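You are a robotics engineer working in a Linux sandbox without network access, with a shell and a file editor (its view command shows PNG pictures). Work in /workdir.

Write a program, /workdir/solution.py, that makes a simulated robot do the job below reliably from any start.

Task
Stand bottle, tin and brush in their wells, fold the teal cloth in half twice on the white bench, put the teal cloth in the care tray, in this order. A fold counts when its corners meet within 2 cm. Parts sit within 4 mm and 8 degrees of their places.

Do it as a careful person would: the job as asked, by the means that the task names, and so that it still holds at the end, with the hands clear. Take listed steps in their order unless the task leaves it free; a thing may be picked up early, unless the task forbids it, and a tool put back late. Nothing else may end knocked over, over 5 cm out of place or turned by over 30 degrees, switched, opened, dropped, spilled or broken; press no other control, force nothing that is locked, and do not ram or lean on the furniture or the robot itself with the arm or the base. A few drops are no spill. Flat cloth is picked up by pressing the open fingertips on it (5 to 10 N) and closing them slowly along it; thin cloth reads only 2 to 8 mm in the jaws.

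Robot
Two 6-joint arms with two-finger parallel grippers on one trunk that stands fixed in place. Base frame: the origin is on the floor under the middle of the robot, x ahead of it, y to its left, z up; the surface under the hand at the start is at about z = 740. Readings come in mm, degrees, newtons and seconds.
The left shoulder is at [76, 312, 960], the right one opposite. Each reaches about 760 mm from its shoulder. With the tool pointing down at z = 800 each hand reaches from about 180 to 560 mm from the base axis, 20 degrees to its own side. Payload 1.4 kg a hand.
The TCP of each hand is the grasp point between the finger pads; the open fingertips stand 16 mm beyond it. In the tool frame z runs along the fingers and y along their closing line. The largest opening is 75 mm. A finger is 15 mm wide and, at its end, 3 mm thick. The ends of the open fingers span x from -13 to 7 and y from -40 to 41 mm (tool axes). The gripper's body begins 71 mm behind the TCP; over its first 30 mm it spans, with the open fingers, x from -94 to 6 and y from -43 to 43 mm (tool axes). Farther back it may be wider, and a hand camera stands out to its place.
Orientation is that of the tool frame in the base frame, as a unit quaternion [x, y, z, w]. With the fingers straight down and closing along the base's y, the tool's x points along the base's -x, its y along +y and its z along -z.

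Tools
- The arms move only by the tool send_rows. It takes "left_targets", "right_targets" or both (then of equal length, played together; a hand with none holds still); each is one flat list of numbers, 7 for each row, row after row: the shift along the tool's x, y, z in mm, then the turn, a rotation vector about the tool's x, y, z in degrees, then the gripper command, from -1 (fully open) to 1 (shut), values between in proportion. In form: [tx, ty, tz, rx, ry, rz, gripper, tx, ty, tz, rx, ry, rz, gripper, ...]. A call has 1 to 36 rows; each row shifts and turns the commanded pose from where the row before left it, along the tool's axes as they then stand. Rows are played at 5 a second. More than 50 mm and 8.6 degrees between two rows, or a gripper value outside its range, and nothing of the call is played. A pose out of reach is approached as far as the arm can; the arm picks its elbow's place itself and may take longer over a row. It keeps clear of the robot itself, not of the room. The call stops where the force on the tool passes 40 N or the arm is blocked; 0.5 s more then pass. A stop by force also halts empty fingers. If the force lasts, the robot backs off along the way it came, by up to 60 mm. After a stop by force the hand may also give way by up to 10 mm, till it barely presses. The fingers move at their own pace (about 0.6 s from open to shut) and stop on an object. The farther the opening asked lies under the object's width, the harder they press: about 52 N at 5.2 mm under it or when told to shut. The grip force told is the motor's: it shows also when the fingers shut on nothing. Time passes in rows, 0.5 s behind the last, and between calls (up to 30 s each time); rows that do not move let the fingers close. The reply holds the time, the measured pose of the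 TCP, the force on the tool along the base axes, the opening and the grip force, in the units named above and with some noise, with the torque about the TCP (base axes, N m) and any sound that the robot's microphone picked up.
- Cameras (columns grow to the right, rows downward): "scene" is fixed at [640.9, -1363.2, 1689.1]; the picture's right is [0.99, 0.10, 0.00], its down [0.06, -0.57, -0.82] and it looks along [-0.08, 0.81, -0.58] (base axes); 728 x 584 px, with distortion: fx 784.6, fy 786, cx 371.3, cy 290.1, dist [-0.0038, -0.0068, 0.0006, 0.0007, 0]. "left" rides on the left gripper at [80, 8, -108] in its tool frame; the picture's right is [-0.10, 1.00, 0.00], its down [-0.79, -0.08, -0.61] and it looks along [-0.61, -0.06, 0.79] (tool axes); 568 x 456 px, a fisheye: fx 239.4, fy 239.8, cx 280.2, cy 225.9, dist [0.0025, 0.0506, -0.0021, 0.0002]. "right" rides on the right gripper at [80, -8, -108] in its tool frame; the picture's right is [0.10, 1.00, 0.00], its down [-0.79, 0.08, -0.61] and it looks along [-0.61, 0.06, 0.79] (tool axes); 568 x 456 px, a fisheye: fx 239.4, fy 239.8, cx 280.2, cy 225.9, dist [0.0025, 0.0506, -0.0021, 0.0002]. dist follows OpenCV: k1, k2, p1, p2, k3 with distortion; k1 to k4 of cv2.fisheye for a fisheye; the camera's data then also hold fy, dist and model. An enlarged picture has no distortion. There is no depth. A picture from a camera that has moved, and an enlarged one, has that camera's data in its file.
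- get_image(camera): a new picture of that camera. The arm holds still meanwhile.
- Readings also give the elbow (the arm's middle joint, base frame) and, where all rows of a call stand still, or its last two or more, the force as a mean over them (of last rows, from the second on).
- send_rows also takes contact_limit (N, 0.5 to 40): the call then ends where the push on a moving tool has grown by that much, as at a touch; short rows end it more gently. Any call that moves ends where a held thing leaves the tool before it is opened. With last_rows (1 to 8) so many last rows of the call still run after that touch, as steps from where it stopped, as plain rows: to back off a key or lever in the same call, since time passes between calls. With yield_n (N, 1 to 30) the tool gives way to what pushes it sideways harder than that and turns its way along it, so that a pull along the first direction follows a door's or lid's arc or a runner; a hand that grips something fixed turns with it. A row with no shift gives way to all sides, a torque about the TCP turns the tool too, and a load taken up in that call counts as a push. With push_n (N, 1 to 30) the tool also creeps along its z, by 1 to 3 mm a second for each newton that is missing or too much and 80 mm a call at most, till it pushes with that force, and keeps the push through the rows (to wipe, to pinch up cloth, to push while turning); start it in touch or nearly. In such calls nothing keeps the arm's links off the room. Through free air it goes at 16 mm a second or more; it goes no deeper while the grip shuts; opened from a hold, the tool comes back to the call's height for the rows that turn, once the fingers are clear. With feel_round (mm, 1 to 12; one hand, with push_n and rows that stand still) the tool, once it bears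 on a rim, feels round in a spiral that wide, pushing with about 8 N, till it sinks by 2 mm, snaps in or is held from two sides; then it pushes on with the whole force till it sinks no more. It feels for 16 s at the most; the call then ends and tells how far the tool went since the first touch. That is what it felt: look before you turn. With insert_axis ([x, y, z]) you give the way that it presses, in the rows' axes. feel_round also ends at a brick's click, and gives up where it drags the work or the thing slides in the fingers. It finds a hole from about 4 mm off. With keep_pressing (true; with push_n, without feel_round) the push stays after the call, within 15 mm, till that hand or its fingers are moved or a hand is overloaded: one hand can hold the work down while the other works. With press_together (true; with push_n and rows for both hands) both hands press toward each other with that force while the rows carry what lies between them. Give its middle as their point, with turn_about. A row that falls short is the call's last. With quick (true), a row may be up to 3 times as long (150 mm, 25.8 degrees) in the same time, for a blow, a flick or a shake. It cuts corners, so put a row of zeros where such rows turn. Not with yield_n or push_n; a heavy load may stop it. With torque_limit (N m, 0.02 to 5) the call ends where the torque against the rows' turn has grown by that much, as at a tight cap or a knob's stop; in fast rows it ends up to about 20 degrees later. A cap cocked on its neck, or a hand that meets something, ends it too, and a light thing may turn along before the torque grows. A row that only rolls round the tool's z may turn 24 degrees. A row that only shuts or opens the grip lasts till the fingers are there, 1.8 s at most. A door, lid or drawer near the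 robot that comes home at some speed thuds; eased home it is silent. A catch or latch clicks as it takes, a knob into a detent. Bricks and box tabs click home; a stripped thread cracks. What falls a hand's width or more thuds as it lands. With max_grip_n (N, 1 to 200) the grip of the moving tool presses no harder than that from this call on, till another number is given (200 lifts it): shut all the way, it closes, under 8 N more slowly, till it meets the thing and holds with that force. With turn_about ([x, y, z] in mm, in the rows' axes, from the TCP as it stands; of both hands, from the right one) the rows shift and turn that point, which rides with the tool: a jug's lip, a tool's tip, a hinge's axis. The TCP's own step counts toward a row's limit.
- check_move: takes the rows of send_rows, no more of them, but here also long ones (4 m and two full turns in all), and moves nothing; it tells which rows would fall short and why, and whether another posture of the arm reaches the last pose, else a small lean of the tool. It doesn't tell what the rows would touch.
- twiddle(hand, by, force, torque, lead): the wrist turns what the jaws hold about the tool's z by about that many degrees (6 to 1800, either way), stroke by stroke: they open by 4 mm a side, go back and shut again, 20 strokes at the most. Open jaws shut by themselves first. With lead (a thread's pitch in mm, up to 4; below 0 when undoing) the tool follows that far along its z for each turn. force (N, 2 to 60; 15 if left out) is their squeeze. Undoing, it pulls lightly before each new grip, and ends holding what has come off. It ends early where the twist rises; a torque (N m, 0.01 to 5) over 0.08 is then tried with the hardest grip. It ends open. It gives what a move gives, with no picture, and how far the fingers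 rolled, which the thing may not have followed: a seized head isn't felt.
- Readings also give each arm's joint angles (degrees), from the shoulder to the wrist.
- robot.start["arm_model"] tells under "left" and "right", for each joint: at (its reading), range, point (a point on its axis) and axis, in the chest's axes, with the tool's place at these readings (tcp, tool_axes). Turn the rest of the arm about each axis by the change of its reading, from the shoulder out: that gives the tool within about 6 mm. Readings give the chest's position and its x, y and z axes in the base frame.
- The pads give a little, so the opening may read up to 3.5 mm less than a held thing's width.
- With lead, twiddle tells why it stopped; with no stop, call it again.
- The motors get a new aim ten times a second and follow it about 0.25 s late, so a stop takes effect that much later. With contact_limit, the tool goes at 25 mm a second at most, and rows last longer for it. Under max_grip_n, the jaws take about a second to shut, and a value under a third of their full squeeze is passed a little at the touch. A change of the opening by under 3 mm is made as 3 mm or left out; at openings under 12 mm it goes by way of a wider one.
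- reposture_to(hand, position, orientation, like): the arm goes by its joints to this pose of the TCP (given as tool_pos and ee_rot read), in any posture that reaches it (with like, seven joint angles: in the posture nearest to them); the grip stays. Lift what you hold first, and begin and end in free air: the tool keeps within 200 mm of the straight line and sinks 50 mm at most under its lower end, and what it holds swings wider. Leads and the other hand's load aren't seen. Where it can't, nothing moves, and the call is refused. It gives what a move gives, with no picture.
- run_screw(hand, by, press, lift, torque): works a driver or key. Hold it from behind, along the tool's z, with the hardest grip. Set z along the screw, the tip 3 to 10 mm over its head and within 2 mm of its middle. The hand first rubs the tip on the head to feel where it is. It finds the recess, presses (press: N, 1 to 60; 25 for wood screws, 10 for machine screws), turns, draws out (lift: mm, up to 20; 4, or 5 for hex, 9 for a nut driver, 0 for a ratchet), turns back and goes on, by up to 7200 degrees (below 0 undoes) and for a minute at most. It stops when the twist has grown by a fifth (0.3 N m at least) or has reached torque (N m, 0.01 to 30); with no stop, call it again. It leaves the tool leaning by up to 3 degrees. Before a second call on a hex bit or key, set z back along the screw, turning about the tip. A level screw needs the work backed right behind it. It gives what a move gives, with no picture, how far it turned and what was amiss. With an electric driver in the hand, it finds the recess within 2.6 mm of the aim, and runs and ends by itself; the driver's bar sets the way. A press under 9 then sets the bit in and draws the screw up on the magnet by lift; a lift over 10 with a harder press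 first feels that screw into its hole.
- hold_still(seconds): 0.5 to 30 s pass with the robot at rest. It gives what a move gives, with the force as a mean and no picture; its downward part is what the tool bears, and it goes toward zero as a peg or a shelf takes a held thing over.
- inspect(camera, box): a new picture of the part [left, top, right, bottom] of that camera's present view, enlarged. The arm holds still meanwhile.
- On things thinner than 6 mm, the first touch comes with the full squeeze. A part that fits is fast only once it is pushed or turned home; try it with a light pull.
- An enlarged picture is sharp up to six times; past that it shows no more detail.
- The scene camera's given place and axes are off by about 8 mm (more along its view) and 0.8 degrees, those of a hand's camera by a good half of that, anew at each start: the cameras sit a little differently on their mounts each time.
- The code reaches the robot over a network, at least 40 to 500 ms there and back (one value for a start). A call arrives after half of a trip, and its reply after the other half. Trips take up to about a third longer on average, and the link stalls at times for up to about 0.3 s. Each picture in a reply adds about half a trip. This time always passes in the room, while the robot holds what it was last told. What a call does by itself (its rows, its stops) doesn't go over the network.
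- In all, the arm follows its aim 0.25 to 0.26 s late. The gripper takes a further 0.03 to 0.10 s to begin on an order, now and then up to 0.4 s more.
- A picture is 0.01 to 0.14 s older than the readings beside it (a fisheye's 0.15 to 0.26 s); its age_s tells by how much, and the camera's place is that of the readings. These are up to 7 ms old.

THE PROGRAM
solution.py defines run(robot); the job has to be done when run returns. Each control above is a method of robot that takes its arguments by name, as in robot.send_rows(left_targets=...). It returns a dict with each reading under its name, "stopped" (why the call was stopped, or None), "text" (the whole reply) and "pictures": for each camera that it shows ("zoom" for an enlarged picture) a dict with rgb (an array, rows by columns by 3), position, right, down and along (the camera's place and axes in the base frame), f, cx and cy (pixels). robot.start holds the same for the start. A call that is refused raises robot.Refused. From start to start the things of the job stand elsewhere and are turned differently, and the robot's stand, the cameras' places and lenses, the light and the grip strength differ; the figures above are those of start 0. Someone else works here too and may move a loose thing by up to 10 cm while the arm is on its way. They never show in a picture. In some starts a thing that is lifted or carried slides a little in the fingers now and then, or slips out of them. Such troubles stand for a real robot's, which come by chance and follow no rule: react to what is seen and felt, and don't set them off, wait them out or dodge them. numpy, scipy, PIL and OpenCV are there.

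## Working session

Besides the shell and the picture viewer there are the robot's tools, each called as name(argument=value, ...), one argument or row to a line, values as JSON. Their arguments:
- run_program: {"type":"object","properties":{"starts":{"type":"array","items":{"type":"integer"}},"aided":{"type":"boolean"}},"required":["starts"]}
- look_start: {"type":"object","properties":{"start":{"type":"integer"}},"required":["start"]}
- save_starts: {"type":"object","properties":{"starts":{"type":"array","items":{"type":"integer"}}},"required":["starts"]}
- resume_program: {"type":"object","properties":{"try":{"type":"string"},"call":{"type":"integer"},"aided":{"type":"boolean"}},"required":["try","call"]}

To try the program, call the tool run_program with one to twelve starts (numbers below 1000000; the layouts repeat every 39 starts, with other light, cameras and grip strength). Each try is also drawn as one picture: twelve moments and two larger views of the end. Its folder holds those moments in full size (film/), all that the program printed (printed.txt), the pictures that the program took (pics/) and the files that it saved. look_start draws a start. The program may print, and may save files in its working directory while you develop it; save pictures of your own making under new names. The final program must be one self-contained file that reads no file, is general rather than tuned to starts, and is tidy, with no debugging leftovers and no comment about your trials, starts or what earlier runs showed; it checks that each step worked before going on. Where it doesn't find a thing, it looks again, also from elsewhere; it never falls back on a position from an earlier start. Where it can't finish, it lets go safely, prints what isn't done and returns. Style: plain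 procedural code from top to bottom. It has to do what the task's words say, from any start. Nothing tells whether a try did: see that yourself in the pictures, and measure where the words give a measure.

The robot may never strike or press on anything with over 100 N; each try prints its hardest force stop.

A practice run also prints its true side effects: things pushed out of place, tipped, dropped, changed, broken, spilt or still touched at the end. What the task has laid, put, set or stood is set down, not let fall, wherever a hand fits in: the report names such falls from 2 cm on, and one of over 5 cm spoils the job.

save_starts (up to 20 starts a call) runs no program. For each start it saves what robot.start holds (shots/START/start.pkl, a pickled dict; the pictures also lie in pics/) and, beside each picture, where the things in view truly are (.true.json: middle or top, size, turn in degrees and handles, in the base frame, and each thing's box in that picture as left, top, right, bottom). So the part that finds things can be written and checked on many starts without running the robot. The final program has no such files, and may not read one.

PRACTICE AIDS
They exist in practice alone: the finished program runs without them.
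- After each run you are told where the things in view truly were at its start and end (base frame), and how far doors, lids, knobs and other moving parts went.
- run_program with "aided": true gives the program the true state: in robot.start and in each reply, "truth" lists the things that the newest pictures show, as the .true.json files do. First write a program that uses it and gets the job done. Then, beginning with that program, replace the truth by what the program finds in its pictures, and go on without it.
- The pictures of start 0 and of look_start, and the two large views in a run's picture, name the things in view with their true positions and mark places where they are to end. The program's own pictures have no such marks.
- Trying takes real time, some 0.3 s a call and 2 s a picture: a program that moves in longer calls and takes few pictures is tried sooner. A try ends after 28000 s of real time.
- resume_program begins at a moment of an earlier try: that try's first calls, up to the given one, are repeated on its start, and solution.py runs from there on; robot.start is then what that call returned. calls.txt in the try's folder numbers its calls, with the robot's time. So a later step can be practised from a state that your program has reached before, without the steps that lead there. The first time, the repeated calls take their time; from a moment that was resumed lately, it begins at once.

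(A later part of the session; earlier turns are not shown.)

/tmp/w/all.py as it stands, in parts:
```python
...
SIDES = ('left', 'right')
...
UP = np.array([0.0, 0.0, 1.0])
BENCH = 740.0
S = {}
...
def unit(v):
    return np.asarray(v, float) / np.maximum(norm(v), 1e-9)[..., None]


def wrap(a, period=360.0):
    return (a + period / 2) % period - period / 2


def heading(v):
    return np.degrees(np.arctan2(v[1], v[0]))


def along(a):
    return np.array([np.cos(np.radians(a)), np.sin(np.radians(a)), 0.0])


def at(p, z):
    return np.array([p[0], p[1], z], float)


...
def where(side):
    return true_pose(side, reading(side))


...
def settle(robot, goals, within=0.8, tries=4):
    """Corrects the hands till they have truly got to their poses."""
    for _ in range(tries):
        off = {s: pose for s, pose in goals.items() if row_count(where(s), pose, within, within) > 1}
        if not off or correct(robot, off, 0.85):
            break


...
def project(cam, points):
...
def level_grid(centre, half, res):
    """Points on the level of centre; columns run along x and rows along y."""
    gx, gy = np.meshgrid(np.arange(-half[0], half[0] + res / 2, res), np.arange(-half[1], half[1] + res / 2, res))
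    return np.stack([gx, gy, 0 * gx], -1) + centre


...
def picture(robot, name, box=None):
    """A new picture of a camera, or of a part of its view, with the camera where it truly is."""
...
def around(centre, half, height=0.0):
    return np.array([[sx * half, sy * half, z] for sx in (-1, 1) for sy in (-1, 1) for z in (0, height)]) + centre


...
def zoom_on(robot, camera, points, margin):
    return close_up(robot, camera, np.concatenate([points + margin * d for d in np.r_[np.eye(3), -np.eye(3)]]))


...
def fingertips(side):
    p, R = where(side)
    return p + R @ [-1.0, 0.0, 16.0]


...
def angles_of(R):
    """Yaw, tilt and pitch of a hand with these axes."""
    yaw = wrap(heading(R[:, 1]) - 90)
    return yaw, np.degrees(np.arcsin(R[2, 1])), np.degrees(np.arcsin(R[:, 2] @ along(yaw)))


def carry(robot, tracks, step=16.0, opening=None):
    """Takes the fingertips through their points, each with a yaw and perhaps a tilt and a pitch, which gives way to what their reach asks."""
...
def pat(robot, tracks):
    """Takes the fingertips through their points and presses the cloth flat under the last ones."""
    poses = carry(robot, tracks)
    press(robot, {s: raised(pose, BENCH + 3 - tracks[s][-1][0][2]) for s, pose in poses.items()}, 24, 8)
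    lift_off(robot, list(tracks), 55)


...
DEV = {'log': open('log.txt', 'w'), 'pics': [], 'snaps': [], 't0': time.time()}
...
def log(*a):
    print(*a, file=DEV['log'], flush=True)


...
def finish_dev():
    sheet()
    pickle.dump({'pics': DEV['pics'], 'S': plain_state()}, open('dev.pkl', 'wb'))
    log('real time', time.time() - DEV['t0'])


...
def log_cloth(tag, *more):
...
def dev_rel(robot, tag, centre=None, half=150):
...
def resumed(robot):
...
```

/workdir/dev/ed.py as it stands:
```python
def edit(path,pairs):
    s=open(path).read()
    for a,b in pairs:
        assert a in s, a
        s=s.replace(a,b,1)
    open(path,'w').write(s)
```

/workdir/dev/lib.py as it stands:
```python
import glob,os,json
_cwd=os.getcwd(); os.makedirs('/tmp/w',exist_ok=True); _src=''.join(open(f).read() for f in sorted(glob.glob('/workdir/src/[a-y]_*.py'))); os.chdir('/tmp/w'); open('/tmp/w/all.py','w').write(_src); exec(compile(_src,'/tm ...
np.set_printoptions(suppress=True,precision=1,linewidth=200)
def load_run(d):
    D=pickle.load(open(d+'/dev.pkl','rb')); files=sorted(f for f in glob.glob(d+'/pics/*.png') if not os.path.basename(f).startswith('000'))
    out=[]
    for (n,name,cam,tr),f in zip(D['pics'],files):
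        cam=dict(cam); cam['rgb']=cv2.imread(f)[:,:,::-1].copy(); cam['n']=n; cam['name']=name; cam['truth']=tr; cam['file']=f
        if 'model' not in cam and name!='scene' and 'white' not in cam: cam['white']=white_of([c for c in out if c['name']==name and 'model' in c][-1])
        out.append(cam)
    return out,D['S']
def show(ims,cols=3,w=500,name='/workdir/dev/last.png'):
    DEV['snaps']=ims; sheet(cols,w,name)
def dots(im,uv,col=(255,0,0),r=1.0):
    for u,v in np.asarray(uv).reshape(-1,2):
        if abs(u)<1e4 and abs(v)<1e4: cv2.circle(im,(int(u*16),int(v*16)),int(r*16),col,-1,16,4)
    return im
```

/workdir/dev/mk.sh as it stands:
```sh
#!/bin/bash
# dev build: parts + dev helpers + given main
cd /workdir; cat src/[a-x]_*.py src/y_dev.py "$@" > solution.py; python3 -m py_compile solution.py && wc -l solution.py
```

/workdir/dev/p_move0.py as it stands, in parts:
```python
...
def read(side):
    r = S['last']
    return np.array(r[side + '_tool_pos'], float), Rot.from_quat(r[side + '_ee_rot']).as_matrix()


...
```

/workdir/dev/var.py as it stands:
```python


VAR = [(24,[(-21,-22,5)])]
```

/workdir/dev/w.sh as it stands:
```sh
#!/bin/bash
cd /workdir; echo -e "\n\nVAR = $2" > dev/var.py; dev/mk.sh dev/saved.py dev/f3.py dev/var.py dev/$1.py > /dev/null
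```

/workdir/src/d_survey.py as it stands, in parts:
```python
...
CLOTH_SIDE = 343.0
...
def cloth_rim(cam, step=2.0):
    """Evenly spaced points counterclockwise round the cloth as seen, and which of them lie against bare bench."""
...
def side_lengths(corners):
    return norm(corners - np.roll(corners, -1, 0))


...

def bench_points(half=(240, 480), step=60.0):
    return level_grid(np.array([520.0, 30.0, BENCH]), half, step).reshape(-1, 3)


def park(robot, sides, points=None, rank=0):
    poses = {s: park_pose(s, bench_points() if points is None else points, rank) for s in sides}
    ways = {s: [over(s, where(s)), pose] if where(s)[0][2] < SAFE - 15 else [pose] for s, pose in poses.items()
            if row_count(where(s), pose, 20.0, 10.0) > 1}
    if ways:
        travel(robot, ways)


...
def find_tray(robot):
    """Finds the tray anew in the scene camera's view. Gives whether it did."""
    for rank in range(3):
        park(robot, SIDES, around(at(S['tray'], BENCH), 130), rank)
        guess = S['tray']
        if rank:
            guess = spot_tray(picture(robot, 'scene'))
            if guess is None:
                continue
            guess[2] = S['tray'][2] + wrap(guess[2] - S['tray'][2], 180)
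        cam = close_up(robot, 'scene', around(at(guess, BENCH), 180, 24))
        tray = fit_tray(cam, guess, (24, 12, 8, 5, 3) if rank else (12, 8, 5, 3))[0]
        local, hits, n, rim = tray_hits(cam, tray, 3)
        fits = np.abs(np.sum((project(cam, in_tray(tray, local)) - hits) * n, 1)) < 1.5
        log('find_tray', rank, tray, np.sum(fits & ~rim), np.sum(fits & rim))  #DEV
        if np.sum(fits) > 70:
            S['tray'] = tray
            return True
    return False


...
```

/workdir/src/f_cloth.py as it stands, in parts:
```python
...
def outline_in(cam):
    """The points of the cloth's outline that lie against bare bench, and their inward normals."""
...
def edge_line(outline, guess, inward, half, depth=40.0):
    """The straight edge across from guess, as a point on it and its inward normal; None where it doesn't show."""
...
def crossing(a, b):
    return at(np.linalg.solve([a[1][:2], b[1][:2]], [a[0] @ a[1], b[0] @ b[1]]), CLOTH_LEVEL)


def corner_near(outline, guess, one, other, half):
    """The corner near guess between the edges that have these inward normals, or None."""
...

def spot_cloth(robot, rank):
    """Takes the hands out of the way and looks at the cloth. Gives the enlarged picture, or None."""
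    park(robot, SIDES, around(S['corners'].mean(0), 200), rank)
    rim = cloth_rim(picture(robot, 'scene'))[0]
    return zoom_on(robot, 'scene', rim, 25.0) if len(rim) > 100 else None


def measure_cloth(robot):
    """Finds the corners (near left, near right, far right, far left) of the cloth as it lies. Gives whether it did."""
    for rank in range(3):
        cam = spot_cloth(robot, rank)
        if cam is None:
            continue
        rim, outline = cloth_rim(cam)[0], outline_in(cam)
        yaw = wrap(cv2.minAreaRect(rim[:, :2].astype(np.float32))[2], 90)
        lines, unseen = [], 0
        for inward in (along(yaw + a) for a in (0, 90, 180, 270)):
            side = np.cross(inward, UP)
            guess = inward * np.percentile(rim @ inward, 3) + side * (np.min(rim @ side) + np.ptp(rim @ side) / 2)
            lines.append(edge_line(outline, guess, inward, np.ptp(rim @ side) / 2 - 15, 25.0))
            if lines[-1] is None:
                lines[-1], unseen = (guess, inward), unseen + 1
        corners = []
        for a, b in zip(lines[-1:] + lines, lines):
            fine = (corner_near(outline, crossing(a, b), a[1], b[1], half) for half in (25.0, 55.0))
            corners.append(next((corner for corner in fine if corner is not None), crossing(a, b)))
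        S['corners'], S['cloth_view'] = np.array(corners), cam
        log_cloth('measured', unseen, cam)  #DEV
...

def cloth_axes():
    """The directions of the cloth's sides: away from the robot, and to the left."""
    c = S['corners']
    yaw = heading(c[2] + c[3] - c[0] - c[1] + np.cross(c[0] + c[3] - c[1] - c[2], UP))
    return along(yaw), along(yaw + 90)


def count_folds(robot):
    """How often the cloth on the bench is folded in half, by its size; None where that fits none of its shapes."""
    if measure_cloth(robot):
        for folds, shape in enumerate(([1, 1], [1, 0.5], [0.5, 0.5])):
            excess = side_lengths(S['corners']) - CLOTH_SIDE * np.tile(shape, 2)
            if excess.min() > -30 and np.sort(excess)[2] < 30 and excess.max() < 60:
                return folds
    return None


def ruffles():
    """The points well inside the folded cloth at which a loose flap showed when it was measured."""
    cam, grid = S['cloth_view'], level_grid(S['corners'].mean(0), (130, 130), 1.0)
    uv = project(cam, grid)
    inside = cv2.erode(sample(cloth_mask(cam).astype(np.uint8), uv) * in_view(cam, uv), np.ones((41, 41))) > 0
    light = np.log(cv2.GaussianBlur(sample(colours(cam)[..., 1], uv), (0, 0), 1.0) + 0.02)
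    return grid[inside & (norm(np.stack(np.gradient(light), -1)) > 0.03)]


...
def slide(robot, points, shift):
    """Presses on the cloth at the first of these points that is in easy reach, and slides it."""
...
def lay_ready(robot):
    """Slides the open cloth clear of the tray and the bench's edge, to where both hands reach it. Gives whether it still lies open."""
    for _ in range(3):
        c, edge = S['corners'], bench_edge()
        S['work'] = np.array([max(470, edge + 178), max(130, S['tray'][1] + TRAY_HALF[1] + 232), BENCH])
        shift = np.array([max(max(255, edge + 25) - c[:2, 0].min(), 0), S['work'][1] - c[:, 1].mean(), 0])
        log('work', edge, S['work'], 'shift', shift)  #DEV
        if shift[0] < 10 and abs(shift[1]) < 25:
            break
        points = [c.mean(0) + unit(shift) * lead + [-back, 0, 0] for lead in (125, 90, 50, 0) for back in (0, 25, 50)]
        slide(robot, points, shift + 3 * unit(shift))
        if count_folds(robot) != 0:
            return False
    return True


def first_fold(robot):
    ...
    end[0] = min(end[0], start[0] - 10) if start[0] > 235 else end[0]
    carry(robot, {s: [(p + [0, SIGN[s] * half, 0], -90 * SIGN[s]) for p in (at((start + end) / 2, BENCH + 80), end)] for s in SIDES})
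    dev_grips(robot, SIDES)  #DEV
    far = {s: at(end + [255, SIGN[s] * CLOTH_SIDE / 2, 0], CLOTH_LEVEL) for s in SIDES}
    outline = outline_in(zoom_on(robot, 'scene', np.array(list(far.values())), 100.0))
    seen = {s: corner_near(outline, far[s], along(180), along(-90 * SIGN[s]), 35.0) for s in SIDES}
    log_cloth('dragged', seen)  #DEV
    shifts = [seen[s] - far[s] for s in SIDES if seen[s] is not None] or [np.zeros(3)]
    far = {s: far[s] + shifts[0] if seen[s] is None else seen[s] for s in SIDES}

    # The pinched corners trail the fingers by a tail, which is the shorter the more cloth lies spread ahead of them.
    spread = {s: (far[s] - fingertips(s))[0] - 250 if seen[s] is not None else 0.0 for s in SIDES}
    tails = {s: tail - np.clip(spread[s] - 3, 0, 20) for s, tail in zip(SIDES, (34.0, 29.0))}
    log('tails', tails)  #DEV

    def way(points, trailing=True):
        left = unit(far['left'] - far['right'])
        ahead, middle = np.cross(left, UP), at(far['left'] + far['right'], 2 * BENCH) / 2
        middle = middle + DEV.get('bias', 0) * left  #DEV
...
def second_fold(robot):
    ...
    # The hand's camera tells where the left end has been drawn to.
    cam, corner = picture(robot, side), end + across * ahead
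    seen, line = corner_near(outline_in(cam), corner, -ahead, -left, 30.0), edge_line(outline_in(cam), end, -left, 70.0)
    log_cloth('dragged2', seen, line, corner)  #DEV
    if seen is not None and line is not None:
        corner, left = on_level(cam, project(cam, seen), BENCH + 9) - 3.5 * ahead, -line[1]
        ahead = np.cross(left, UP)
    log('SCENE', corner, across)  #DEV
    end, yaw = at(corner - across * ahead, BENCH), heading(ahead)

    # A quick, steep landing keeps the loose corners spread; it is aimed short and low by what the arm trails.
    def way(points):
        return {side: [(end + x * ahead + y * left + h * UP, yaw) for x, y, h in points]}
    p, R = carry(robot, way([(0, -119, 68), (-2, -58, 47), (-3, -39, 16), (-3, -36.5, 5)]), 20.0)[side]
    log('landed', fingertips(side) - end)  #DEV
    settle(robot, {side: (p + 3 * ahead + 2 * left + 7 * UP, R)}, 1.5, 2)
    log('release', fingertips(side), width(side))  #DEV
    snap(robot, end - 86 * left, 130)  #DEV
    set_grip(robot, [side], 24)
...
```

View /workdir/dev/last.png

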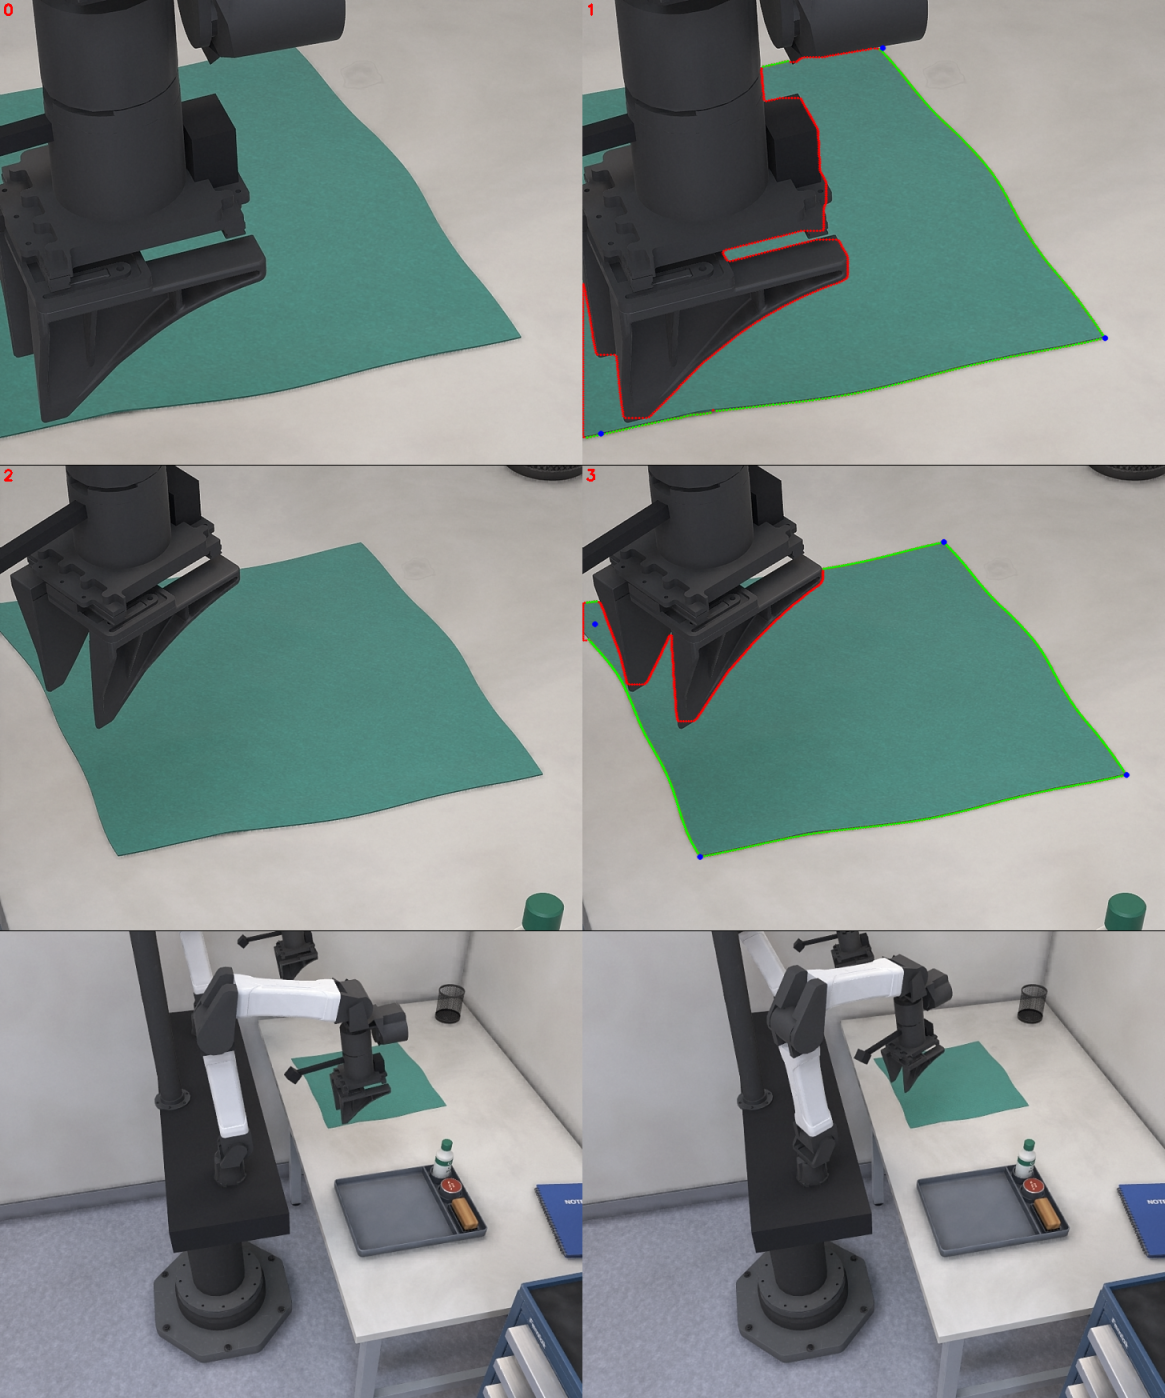

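```bash
cd /workdir && python3 - <<'E'
import sys; sys.path.insert(0,'dev')
from ed import edit
s=open('src/f_cloth.py').read()
a=s.index('def spot_cloth'); b=s.index('def cloth_axes')
s=s[:a]+'''def spot_cloth(robot, rank):
    """Takes the hands out of the way and looks at the cloth. Gives the enlarged picture, or None."""
    park(robot, SIDES, patch(S['corners'].mean(0), 200), rank)
    rim = cloth_rim(picture(robot, 'scene'))[0]
    return zoom_on(robot, 'scene', rim, 25.0) if len(rim) > 100 else None


def measure_cloth(cam):
    """Finds the corners (near left, near right, far right, far left) of the cloth as it lies. Gives how many of its sides show."""
    rim, outline = cloth_rim(cam)[0], outline_in(cam)
    yaw = wrap(cv2.minAreaRect(rim[:, :2].astype(np.float32))[2], 90)
    lines, corners, shown = [], [], 0
    for inward in (along(yaw + a) for a in (0, 90, 180, 270)):
        side = np.cross(inward, UP)
        guess = inward * np.percentile(rim @ inward, 3) + side * (np.min(rim @ side) + np.ptp(rim @ side) / 2)
        line = edge_line(outline, guess, inward, np.ptp(rim @ side) / 2 - 15, 25.0)
        lines.append(line or (guess, inward))
        shown += line is not None
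    for a, b in zip(lines[-1:] + lines, lines):
        fine = (corner_near(outline, crossing(a, b), a[1], b[1], half) for half in (25.0, 55.0))
        corners.append(next((corner for corner in fine if corner is not None), crossing(a, b)))
    S['corners'], S['cloth_view'] = np.array(corners), cam
    log_cloth('measured', 4 - shown, cam)  #DEV
    return shown


'''+s[b:]
a=s.index('def count_folds'); b=s.index('def ruffles')
s=s[:a]+'''def count_folds(robot):
    """How often the cloth on the bench is folded in half, by its size; None where that fits none of its shapes in any view."""
    for rank in (0, 0, 1, 2, 3):
        cam = spot_cloth(robot, rank)
        shown = measure_cloth(cam) if cam else 0
        for folds, (shape, least) in enumerate((([1, 1], 3), ([1, 0.5], 3), ([0.5, 0.5], 2))):
            excess = side_lengths(S['corners']) - CLOTH_SIDE * np.tile(shape, 2)
            if shown >= least and excess.min() > -30 and np.sort(excess)[2] < 30 and excess.max() < 60:
                return folds
    return None


'''+s[b:]
open('src/f_cloth.py','w').write(s)
edit('src/f_cloth.py',[("""        slide(robot, points, shift + 3 * unit(shift))
""","""        slide(robot, points, shift + 3 * unit(shift))
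        S['corners'] = c + shift
"""),
("""    far = {s: far[s] + shifts[0] if seen[s] is None else seen[s] for s in SIDES}
""","""    far = {s: far[s] + shifts[0] if seen[s] is None else seen[s] for s in SIDES}
    S['corners'] = np.array([far['left'] - [170, 0, 0], far['right'] - [170, 0, 0], far['right'], far['left']])
"""),
("""    end, yaw = at(corner - across * ahead, BENCH), heading(ahead)
""","""    end, yaw = at(corner - across * ahead, BENCH), heading(ahead)
    S['corners'] = c + at(end - 86 * left - c.mean(0), 0)
"""),
])
edit('src/d_survey.py',[("""def bench_points(half=(240, 480), step=60.0):""",'''def patch(centre, half):
    return level_grid(at(centre, BENCH), (half, half), half / 3).reshape(-1, 3)


def bench_points(half=(240, 480), step=60.0):'''),
("park(robot, SIDES, around(at(S['tray'], BENCH), 130), rank)","park(robot, SIDES, patch(S['tray'], 130), rank)")])
E
grep -n "left the tool" -B3 -A3 runs/063_start43/log.txt runs/063_start21/log.txt | cut -c1-220; for s in 20 38; do echo == $s; grep -E "measured|TRUE|RUFFLES|LIFT|PINCH|SCENE|release|dragged|landed|pressed|^edge|corners|aside|tails|far corner|near the end|stroked" runs/063_start$s/log.txt | cut -c1-200 | tail -42 | head -36; done
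```

```text
runs/063_start43/log.txt-202-  #154 picture left zoom
runs/063_start43/log.txt-203-  FIT held tin [0.88, 0.88] foot [293.1 394.  759.6] tilt [ 0.6 -1. ] change [0.2 1.1 0.9] [-0.1 -0.2 -0. ] true [291.0, 386.0, 776.0] tilt 1 err [ 2.3  7.7 -0.4]
runs/063_start43/log.txt-204-  #155 t164.5 l n4 p[302.5 344.1 800.5] d[-1.7 -1.2 -2. ] dR[-0.4  0.2  0.2] F[ 1.6  1.5 -1.3] w46.5 g49.8  
runs/063_start43/log.txt:205:  #156 t166.2 l n6 p[322.9 251.5 801.1] d[-0.8 -0.  -1.5] dR[-0.6  0.1  0.1] F[-1.5  0.   0.1] w0.0 g31.9  stopped in row 6 (left hand): the held thing left the tool; the commanded pose is no
runs/063_start43/log.txt-206-  #157 t167.4 l n1 p[323.1 251.9 801.1] d[0.1 0.3 0. ] dR[-0.   0.   0.1] F[-0.2  0.2 -0.2] w74.9 g0.0  
runs/063_start43/log.txt-207-  #158 t168.9 l n4 p[323.3 252.8 912.2] d[ 0.1  1.  -2.8] dR[0.1 0.1 0. ] F[-0.5 -0.5 -2.7] w74.9 g0.0  
runs/063_start43/log.txt-208-  #159 picture left 
--
runs/063_start21/log.txt-306-  #238 t240.8 r n2 p[395.3 -10.4 799.1] d[-1.5 -1.5 -8.2] dR[-0.4  0.4  0. ] F[ 1.9  0.7 -1.9] w30.1 g54.9  
runs/063_start21/log.txt-307-  #239 picture right zoom
runs/063_start21/log.txt-308-  FIT held brush [1.0, 1.0] foot [393.3  -9.8 762.1] tilt [0.8 0.5] change [ 0.5 -0.9  0.2] [ 0.3 -0.1  0.3] true [403.0, -9.0, 777.0] tilt 1 err [-9.4 -0.6  3.1]
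runs/063_start21/log.txt:309:  #240 t245.2 r n5 p[383.7 -72.3 801.3] d[-4.3  1.2 -5.5] dR[-0.3  1.  -0.1] F[ 0.   0.1 -1.2] w0.0 g41.4  stopped in row 5 (right hand): the held thing left the tool; the commanded pose is n
runs/063_start21/log.txt-310-  #241 t246.4 r n1 p[384.9 -73.7 801. ] d[ 1.2 -1.4 -0.3] dR[-0. -0.  0.] F[-0.4 -0.2 -0.3] w74.7 g0.0  
runs/063_start21/log.txt-311-  #242 t247.8 r n4 p[384.7 -75.1 908.5] d[-0.1 -1.4 -6.6] dR[-0.3  0.5 -0. ] F[-3.9 -4.  -2.8] w74.7 g0.0  
runs/063_start21/log.txt-312-  #243 picture right 
== 20
   TRUE [[350, 221, 741], [372, -122, 741], [713, -106, 741], [691, 236, 741]] top 742.0 open 1.0 d03 341 d12 341 d01 344 d23 343 d02 489 d13 480
measured 0 [[349, 220], [371, -122], [713, -105], [691, 236]] [343.4 342.2 343.6 342. ]
   TRUE [[350, 221, 741], [372, -122, 741], [713, -106, 741], [691, 236, 741]] top 742.0 open 1.0 d03 341 d12 341 d01 344 d23 343 d02 489 d13 480
measured 0 [[357, 299], [368, -43], [709, -36], [696, 307]] [343.5 340.4 344.2 338.9]
   TRUE [[357, 301, 741], [370, -43, 741], [709, -37, 741], [696, 307, 741]] top 742.0 open 1.0 d03 339 d12 339 d01 344 d23 344 d02 487 d13 479
corners [[-0.4  1.3  0. ]
pressed [(array([ 0.3,  0.4, -2.1]), array([-0. ,  0.3, -0.1])), (array([ 3.1,  2.5, -1.4]), array([ 0.6, -0.1, -0. ]))]
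PINCH [(2.7, 12.5, 1.9), (2.7, 13.4, 2.0)] [np.float64(37.1), np.float64(38.1)]
aside -0.44384428747349114 160.26228843961553
dragged {'left': array([480.2, 293.8, 741.5]), 'right': array([479.7, -50. , 741.5])}
   TRUE [[234, 298, 863], [232, -39, 863], [480, -50, 741], [480, 294, 741]] top 878.0 open 0.8 d03 275 d12 277 d01 337 d23 344 d02 443 d13 433
tails {'left': np.float64(34.0), 'right': np.float64(29.0)}
far corner left [-6.9  0.2  0. ]
far corner right [ 2.6 -2.   0. ]
near the end {'left': array([473.2, 294.1, 741.5]), 'right': array([482.2, -52. , 741.5])}
   TRUE [[406, 289, 792], [411, -47, 792], [484, -50, 741], [472, 293, 741]] top 807.0 open 0.54 d03 84 d12 89 d01 336 d23 343 d02 351 d13 350
release [array([441.5, 279.5, 749.3]), array([453.7, -39.8, 748.5])] [2.7, 2.7]
stroked
   TRUE [[471, 288, 756], [479, -48, 757], [491, -51, 741], [471, 293, 741]] top 760.0 open 0.53 d03 16 d12 20 d01 336 d23 345 d02 340 d13 341
measured 0 [[308, 294], [321, -62], [491, -50], [472, 293]] [357.7 170.3 344.4 164.2]
   TRUE [[473, 288, 750], [484, -47, 753], [492, -50, 741], [471, 293, 741]] top 760.0 open 0.53 d03 10 d12 15 d01 335 d23 344 d02 339 d13 340
edge [ 0.1 -3.3  0. ]
pressed [(array([1.6, 1.4, 2.2]), array([-0.1, -0.2, -0.1]))]
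PINCH [(6.1, 22.8, 4.7)] [np.float64(32.8)]
LIFT 91 4.1
dragged2 [486.3 273.4 741.5] (array([400. , 260.2, 741.5]), array([ 0.1, -1. , -0. ])) [474.8 238.7 740. ]
   TRUE [[476, 263, 750], [457, 49, 844], [465, 24, 803], [473, 267, 741]] top 845.0 open 0.38 d03 10 d12 49 d01 234 d23 251 d02 245 d13 242
SCENE [476.7 264.6 749. ] 73.82487186383817
landed [  2.7 -34.2  12.4]
release [406.  223.8 752.4] 4.1
stroked2
   TRUE [[478, 264, 742], [458, 269, 743], [472, 257, 766], [472, 267, 741]] top 778.0 open 0.25 d03 7 d12 29 d01 21 d23 27 d02 26 d13 14
measured 1 [[311, 269], [318, 98], [492, 105], [476, 274]] [170.8 173.7 170.5 165.8]
   TRUE [[478, 264, 741], [458, 269, 743], [472, 260, 758], [472, 267, 741]] top 778.0 open 0.25 d03 7 d12 22 d01 21 d23 18 d02 18 d13 14
RUFFLES 917
measured 1 [[310, 266], [318, 103], [492, 105], [476, 275]] [163.5 173.5 170.  166.2]
== 38
   TRUE [[277, 164, 741], [305, -178, 741], [645, -158, 741], [618, 184, 741]] top 742.0 open 1.0 d03 342 d12 341 d01 343 d23 343 d02 489 d13 479
measured 0 [[276, 163], [303, -178], [645, -157], [618, 184]] [343.5 342.1 343.4 342.2]
   TRUE [[277, 164, 741], [305, -178, 741], [645, -158, 741], [618, 184, 741]] top 742.0 open 1.0 d03 342 d12 341 d01 343 d23 343 d02 489 d13 479
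measured 0 [[277, 290], [314, -51], [652, -22], [618, 319]] [343.6 338.9 343.8 341.9]
   TRUE [[278, 291, 741], [315, -50, 741], [652, -22, 741], [618, 320, 741]] top 742.0 open 1.0 d03 341 d12 338 d01 343 d23 344 d02 488 d13 478
corners [[-1.7  2.5  0. ]
pressed [(array([-0.1, -0.5, -1.6]), array([ 0.1,  0.2, -0. ])), (array([-0.1, -0.2,  1.2]), array([0.3, 0.1, 0.1]))]
PINCH [(3.0, 11.5, 2.1), (2.7, 9.4, 1.9)] [np.float64(38.2), np.float64(36.6)]
aside -3.5860391020279816 160.73337181717162
dragged {'left': array([474.9, 295.2, 741.5]), 'right': array([476.1, -48.5, 741.5])}
   TRUE [[222, 297, 860], [224, -36, 866], [476, -48, 741], [475, 296, 741]] top 874.0 open 0.82 d03 280 d12 282 d01 333 d23 344 d02 445 d13 435
tails {'left': np.float64(33.55456597110444), 'right': np.float64(29.0)}
far corner left [-10.3   1.1   0. ]
far corner right [5.5 0.1 0. ]
near the end {'left': array([464.6, 296.3, 741.5]), 'right': array([481.7, -48.4, 741.5])}
   TRUE [[404, 283, 788], [407, -48, 793], [481, -49, 741], [466, 295, 741]] top 802.0 open 0.54 d03 79 d12 90 d01 331 d23 344 d02 344 d13 352
release [array([432.6, 279.2, 749.1]), array([452.5, -41.7, 748.3])] [2.7, 2.7]
stroked
   TRUE [[468, 282, 751], [473, -47, 756], [492, -49, 741], [464, 294, 741]] top 760.0 open 0.53 d03 16 d12 24 d01 329 d23 344 d02 332 d13 341
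measured 0 [[300, 295], [321, -64], [492, -49], [466, 293]] [360.2 171.9 344.  166.4]
   TRUE [[469, 283, 749], [474, -47, 751], [492, -49, 741], [464, 294, 741]] top 760.0 open 0.53 d03 14 d12 21 d01 330 d23 344 d02 333 d13 341
edge [ 0.2 -2.8  0. ]
pressed [(array([ 0.6,  0.8, -0.1]), array([ 0.1,  0.1, -0.1]))]
PINCH [(4.6, 55.2, 4.6)] [np.float64(30.2)]
LIFT 94 4.6
dragged2 [489.6 207.7 741.5] (array([390.7, 196.7, 741.5]), array([ 0.1, -1. , -0. ])) [472.9 185.2 740. ]
   TRUE [[482, 197, 749], [456, -31, 820], [466, -37, 809], [478, 209, 741]] top 844.0 open 0.37 d03 15 d12 16 d01 240 d23 256 d02 242 d13 254
SCENE [480.  199.9 749. ] 81.36925210070332
landed [  8.  -32.8  15. ]
release [400.5 156.3 751.8] 4.6
stroked2
   TRUE [[484, 197, 745], [470, 207, 753], [483, 201, 750], [478, 209, 741]] top 786.0 open 0.26 d03 14 d12 15 d01 19 d23 13 d02 6 d13 15
measured 1 [[317, 240], [318, 43], [495, 45], [479, 214]] [196.7 176.6 169.7 164.8]
   TRUE [[485, 196, 744], [471, 208, 749], [483, 200, 748], [478, 208, 741]] top 786.0 open 0.26 d03 14 d12 14 d01 19 d23 12 d02 6 d13 11
RUFFLES 35
edge [-0.1 -4.9  0. ]
```

```bash
cd /workdir && cat > dev/a61.py <<'E'
exec(open('/workdir/dev/lib.py').read())
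import sys,re
ims=[]
for d in sys.argv[1:]:
    cams,S_=load_run('runs/'+d)
    L=open('runs/'+d+'/log.txt').read().split('\n')
    k=[i for i,l in enumerate(L) if l.startswith('SCENE')][0]
    ns=[int(re.match(r'  #(\d+)',l).group(1)) for l in L[k-1:] if ' picture scene zoom' in l][:3]
    for n in ns:
        cam=[c for c in cams if c['n']==n][0]
        c=[v for v in cam['truth'].values() if 'own_corners' in v][0]['own_corners']
        rim=cloth_rim(cam)[0]; p=rim[np.argmax(rim@[1,1,0])]+[-25,-25,0]
        uv=project(cam,p).astype(int); h=130
        im=np.pad(cam['rgb'],((h,h),(h,h),(0,0)))[uv[1]+20:uv[1]+2*h-20,uv[0]:uv[0]+2*h]
        ims.append(cv2.resize(im,None,fx=2,fy=2,interpolation=cv2.INTER_CUBIC))
show(ims,3,480)
E
python3 dev/a61.py 063_start20 062_start27 063_start38 063_start13
```

```text
(no output)
```

View /workdir/dev/last.png

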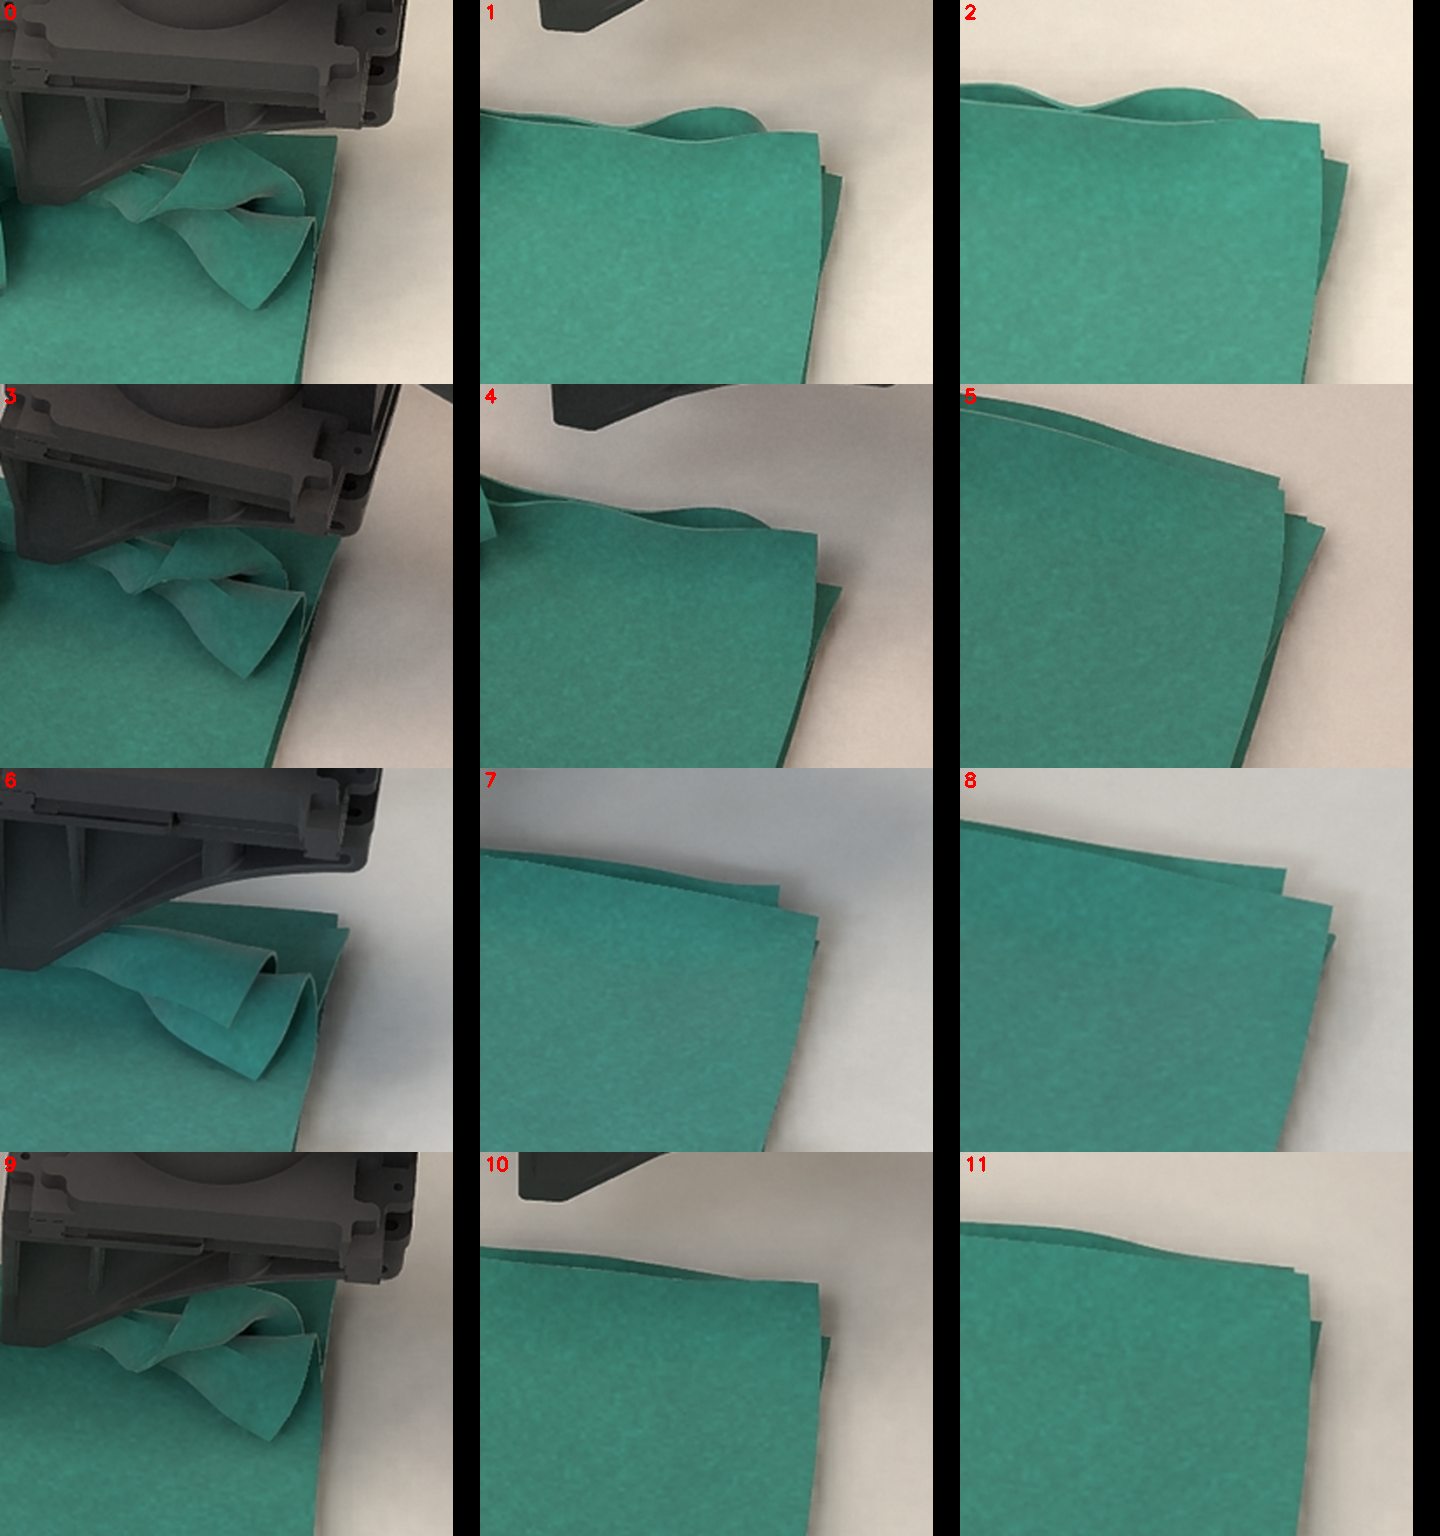

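```bash
cd /workdir && cat dev/save.py; cat dev/f3.py | head -30; for d in 063_start20 062_start27 058_start113 056_start87 056_start61 056_start109 058_start74; do echo $d; grep -B2 -A1 "^stroked2" runs/$d/log.txt | cut -c1-170; grep "^SCENE" runs/$d/log.txt; done; ls runs/063_start20
```

```text
import sys,glob,pickle,base64
out={}
for d in glob.glob(f'/workdir/runs/{sys.argv[1]}_start*'):
    try: S=pickle.load(open(d+'/dev.pkl','rb'))['S']
    except Exception as e: print(d,e); continue
    out[int(d.split('start')[1])]={k:S[k] for k in ('errors','tray','scene_error','things','corners','seated','work','bench_edge') if k in S}
open('/workdir/dev/saved.py','w').write("\n\nimport base64\nSAVED = pickle.loads(base64.b64decode(%r))\n"%base64.b64encode(pickle.dumps(out)))


def prep2(robot, c, across):
    S['corners'] = np.array([at(p, CLOTH_LEVEL) for p in c]); c = S['corners']
    ahead, left = cloth_axes(); yaw = heading(ahead); side = 'left'
    drag = max(c[3][1] - max(185, S['tray'][1] + TRAY_HALF[1] + 390), 10)
    end = at(c[3] - across * ahead - drag * left, BENCH)
    carry(robot, {side: [(end - 280 * left + 55 * UP, yaw)]})
    return end, ahead, left, yaw


def swing2(robot, end, ahead, left, yaw, way, step=16.0):
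    return carry(robot, {'left': [(end + a * left + x * ahead + h * UP, yaw + dy, tilt, pitch) for a, h, x, dy, tilt, pitch in [(*w, 0, 0, 0, 0)[:6] for w in way]]}, step)


BASE = [(-260, 70), (-190, 80), (-122, 65), (-66, 40), (-41, 19), (-37.5, 11)]
BACK = [(-45, 25), (-70, 50), (-125, 80), (-190, 90), (-260, 70), (-281, 55)]
CS = {31: ([[298, 320], [314, -33], [484, -22], [465, 319]], 79.5), 100: ([[290, 302], [306, -56], [475, -47], [459, 295]], 79.2)}
063_start20
  #350 t387.0 l n16 p[401.7 271.7 806.9] d[0.6 2.8 1.1] dR[ 0.8 -0.2  0.2] F[-0.2  0.1 -2.8] w24.1 g0.1  
  #351 picture scene zoom
stroked2
   TRUE [[478, 264, 742], [458, 269, 743], [472, 257, 766], [472, 267, 741]] top 778.0 open 0.25 d03 7 d12 29 d01 21 d23 27 d02 26 d13 14
SCENE [476.7 264.6 749. ] 73.82487186383817
062_start27
  #323 t455.8 l n17 p[398.5 207.4 809.4] d[1.8 0.2 3.3] dR[ 0.4 -0.8 -0.2] F[-0.9  0.  -1.7] w24.1 g0.1  
  #324 picture scene zoom
stroked2
   TRUE [[479, 201, 746], [459, 212, 746], [470, 201, 767], [474, 205, 741]] top 782.0 open 0.25 d03 8 d12 26 d01 23 d23 27 d02 23 d13 17
SCENE [473.6 202.9 749. ] 75.13651641862555
058_start113
SCENE [459.8 283.1 749. ] 79.401911797126
056_start87
SCENE [-5.6  2.9 -7.5] [467.5 321.3 749. ] 79.22063088440343
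056_start61
SCENE [-7.5  2.9 -7.5] [461.3 283.3 749. ] 71.5008776715042
056_start109
SCENE [-8.5  0.8 -7.5] [470.5 311.7 749. ] 79.66222602019155
058_start74
SCENE [460.5 285.7 749. ] 71.97587464992824
calls.txt
dev.pkl
film
film.png
log.txt
pics
printed.txt
sheet.png
solution.py
```

```bash
cd /workdir && for d in 058_start113 056_start87 056_start61 056_start109; do echo $d; grep -A8 "^release" runs/$d/log.txt | tail -9 | cut -c1-150; done
python3 - <<'E'
import glob,pickle,base64
out={}
for d in ('063_start20','062_start27','058_start113','056_start87','056_start61','056_start109'):
    S=pickle.load(open('/workdir/runs/'+d+'/dev.pkl','rb'))['S']
    out[int(d.split('start')[1])]={k:S[k] for k in ('errors','tray','scene_error','things','corners','seated','work') if k in S}
open('/workdir/dev/saved.py','w').write("\n\nimport base64\nSAVED = pickle.loads(base64.b64decode(%r))\n"%base64.b64encode(pickle.dumps(out)))
E
cat > dev/m41.py <<'E'


CORNER = {20: (476.7, 264.6), 27: (473.6, 202.9), 113: (462.8, 283.1), 87: (464.0, 321.3), 61: (457.8, 283.3), 109: (467.0, 311.7)}


def run(robot):
    try:
        n = resumed(robot); side = 'left'
        yaw = angles_of(where(side)[1])[0]; ahead, left = along(yaw), along(yaw + 90)
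        corner = at(CORNER[n], BENCH)
        def way(points):
            return {side: [(corner + x * ahead + y * left + h * UP, yaw) for x, y, h in points]}
        dev_rel(robot, 'before', corner, 70)
        y, h, x1 = VAR
        settle(robot, carry(robot, way([(-70, y, 40), (-70, y, h)])), 1.5, 2)
        carry(robot, way([(x1, y, h)]), 7.0)
        log('height', fingertips(side) - corner)
        pat(robot, way([(x1, y, h)]))
        carry(robot, way([(-70, 30, 70)]))
        dev_rel(robot, 'after', corner, 70)
    finally:
        finish_dev()
E
dev/w.sh m41 "[-16, 10, -20]"
```

```text
058_start113
release [386.7 239.4 751.7] 4.5
  #121 picture scene zoom
  #122 t158.7 l n1 p[386.3 237.8 767.1] d[7.8 1.7 6.5] dR[ 0.2 -1.4 -0.5] F[-0.2 -1.3  1. ] w24.5 g0.1  
  #123 t163.1 l n18 p[382.6 285.  816.7] d[3.8 1.3 0.6] dR[ 0.2 -0.5 -0.2] F[-4.  -0.4 -1.7] w24.5 g0.2  
  #124 t164.4 l n1 p[383.7 284.9 818.1] d[5.  1.2 2. ] dR[ 0.  -0.8 -0.1] F[ 1.6 -0.3 -1.3] w75.0 g0.1  
  #125 t166.3 l n6 p[381.3 214.6 866.9] d[3.4 2.4 0.9] dR[-0.2 -0.6 -0.2] F[-1.3  1.  -3.1] w75.0 g0.0  
  #126 t167.2 l n1 p[381.8 214.7 866.5] d[3.9 2.5 0.5] dR[-0.3 -0.7 -0.2] F[-0.3  1.2 -1.1] w75.0 g0.1  
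  #127 picture left 
  #128 t169.7 l n7 p[ 325.   302.3 1002.9] d[4.9 2.3 2.7] dR[ 0.1 -0.8 -0.1] F[ 4.3 -0.7  3.3] w75.0 g0.1  
056_start87
release [387.7 273.9 751.9] 4.5
  #113 picture scene zoom
  #114 t177.9 l n1 p[386.6 273.9 767.9] d[3.3 4.1 6.6] dR[ 1.1 -1.  -0.1] F[-1.6 -0.2  0.8] w23.4 g0.0  
  #115 t182.5 l n18 p[382.4 319.8 818.3] d[0.9 0.8 2.4] dR[ 0.4 -0.6  0.4] F[ 0.4  0.1 -1. ] w23.4 g0.0  
  #116 t184.5 l n1 p[382.4 319.9 820.4] d[0.9 0.9 4.5] dR[ 0.4 -0.6 -0.1] F[-0.4 -0.4 -0.8] w74.7 g0.3  
  #117 t186.6 l n6 p[381.2 249.8 867.6] d[ 1.5 -0.6  1.6] dR[ 0.2 -0.3 -0.2] F[-1.8  1.7 -1.4] w74.7 g0.0  
  #118 t187.7 l n1 p[381.5 249.6 867.6] d[ 1.8 -0.8  1.6] dR[ 0.2 -0.4 -0.2] F[ 0.6  0.5 -1.3] w74.7 g0.1  
  #119 picture left 
  #120 t190.5 l n6 p[ 321.6  301.5 1004.9] d[1.8 1.5 5.1] dR[ 0.4 -1.1  0.2] F[ 2.8 -1.6  1.3] w74.7 g0.1  
056_start61
release [386.2 235.7 752.5] 4.3
  #101 picture scene zoom
  #102 t170.4 l n1 p[384.9 235.  769.7] d[ 1.9  0.7 14.4] dR[ 1.1 -0.1 -0.5] F[-2.   0.3  0.5] w24.3 g0.0  
  #103 t175.1 l n18 p[383.1 281.2 819.8] d[1.7 1.1 3.9] dR[ 0.3 -0.5  0.2] F[-0.1 -0.2 -1.8] w24.3 g0.0  
  #104 t176.7 l n1 p[384.2 281.1 821.4] d[2.8 1.  5.5] dR[ 0.1 -0.5  0.1] F[-0.8  0.  -0.7] w75.0 g0.0  
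  #105 t179.0 l n6 p[383.8 211.7 871.1] d[2.8 0.3 5.1] dR[ 0.3 -0.3 -0.1] F[ 5.2 -0.7 -1.7] w75.0 g0.0  
  #106 t180.3 l n1 p[383.6 211.7 870.8] d[2.6 0.3 4.8] dR[ 0.2 -0.2 -0.1] F[ 0.4  1.1 -0.9] w75.0 g0.0  
  #107 picture left 
  #108 t183.5 l n7 p[ 321.8  297.9 1005.9] d[ 2.  -2.1  6. ] dR[ 0.  -1.1  0.4] F[ 4.9 -0.8  2.9] w75.0 g0.1  
056_start109
release [386.1 265.1 751. ] 4.3
  #101 picture scene zoom
  #102 t155.5 l n1 p[385.9 264.9 766.6] d[2.6 1.6 7.9] dR[ 0.8 -1.2 -0.3] F[-1.6  0.6  0.8] w24.5 g0.0  
  #103 t160.0 l n18 p[381.7 312.  817.7] d[0.5 1.8 1.7] dR[ 0.4 -0.7 -0.1] F[ 1.3 -1.  -0.8] w24.5 g0.1  
  #104 t161.4 l n1 p[381.8 311.  818.5] d[0.6 0.8 2.5] dR[ 0.3 -0.6 -0.2] F[ 0.   0.6 -0.7] w74.9 g0.0  
  #105 t163.5 l n6 p[377.8 243.2 867. ] d[-0.7  1.7  1. ] dR[ 0.1 -0.7 -0.2] F[ 0.4  0.6 -1.9] w74.9 g0.0  
  #106 t164.6 l n1 p[378.  243.2 866.9] d[-0.5  1.7  0.9] dR[ 0.1 -0.7 -0.2] F[-0.8  0.2 -1.3] w74.9 g0.1  
  #107 picture left 
  #108 t167.2 l n6 p[ 320.9  302.1 1003.4] d[1.  2.1 3.4] dR[ 0.5 -1.1  0.2] F[ 4.1 -0.9  1.3] w74.9 g0.1  
```

resume_program(
  try="063_start20",
  call=350,
  aided=true,
)

```text
start 20: the program ran to its end; ended at 403 s after 18 calls; force stops 0; side effects: none; picture: runs/064_start20/film.png
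truly, at the start (base frame, mm): polish bottle middle [772.0, 242.0, 797.0], turned 103.0 degrees; wax tin middle [569.0, 413.0, 756.0], turned 44.0 degrees; upholstery brush middle [495.0, 292.0, 758.0], turned 69.0 degrees; teal cloth middle [529.0, 42.0, 741.0], its own corners [[342.0, 208.0, 741.0], [366.0, -135.0, 741.0], [707.0, -117.0, 741.0], [683.0, 225.0, 741.0]], 100% lying open; white bench top [645.0, 35.0, 740.0], turned -90.0 degrees; care tray top [461.0, -275.0, 744.0], turned -90.0 degrees; care tray middle [495.0, -275.0, 752.0], turned -90.0 degrees
truly, at the end (base frame, mm): polish bottle middle [604.0, -194.0, 801.0], turned 40.0 degrees; wax tin middle [606.0, -252.0, 760.0], turned 22.0 degrees; upholstery brush middle [606.0, -336.0, 762.0], turned 89.0 degrees; teal cloth middle [393.0, 168.0, 746.0], its own corners [[469.0, 252.0, 742.0], [465.0, 257.0, 742.0], [467.0, 248.0, 755.0], [464.0, 255.0, 741.0]], 26% lying open; white bench top [645.0, 35.0, 740.0], turned -90.0 degrees; care tray top [460.0, -275.0, 744.0], turned -90.0 degrees; care tray middle [494.0, -275.0, 752.0], turned -90.0 degrees
before c3 [464, 255, 741] [[6,-3,1],[-14,2,2],[0,-10,25]] max 29
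after c3 [464, 255, 741] [[5,-3,1],[1,2,1],[3,-7,14]] max 16
```

resume_program(
  try="058_start113",
  call=123,
  aided=true,
)

```text
start 113: the program ran to its end; ended at 182 s after 18 calls; force stops 0; side effects: none; picture: runs/065_start113/film.png
truly, at the start (base frame, mm): polish bottle middle [411.0, 470.0, 797.0], turned -111.0 degrees; wax tin middle [302.0, 489.0, 756.0], turned 40.0 degrees; upholstery brush middle [300.0, 381.0, 758.0], turned 31.0 degrees; teal cloth middle [395.0, 98.0, 741.0], its own corners [[220.0, 277.0, 741.0], [220.0, -66.0, 741.0], [561.0, -74.0, 741.0], [562.0, 270.0, 741.0]], 100% lying open; white bench top [495.0, 85.0, 740.0], turned -90.0 degrees; care tray top [311.0, -225.0, 744.0], turned -90.0 degrees; care tray middle [345.0, -225.0, 752.0], turned -90.0 degrees
truly, at the end (base frame, mm): polish bottle middle [411.0, 470.0, 797.0], turned -111.0 degrees; wax tin middle [302.0, 489.0, 756.0], turned 40.0 degrees; upholstery brush middle [300.0, 381.0, 758.0], turned 31.0 degrees; teal cloth middle [382.0, 201.0, 747.0], its own corners [[455.0, 285.0, 741.0], [443.0, 293.0, 743.0], [453.0, 286.0, 749.0], [448.0, 291.0, 741.0]], 26% lying open; white bench top [495.0, 85.0, 740.0], turned -90.0 degrees; care tray top [311.0, -225.0, 744.0], turned -90.0 degrees; care tray middle [345.0, -225.0, 752.0], turned -90.0 degrees
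before c3 [448, 291, 741] [[6,-5,1],[-14,0,2],[0,-9,25]] max 28
after c3 [448, 291, 741] [[7,-6,0],[-5,2,2],[5,-5,8]] max 15
```

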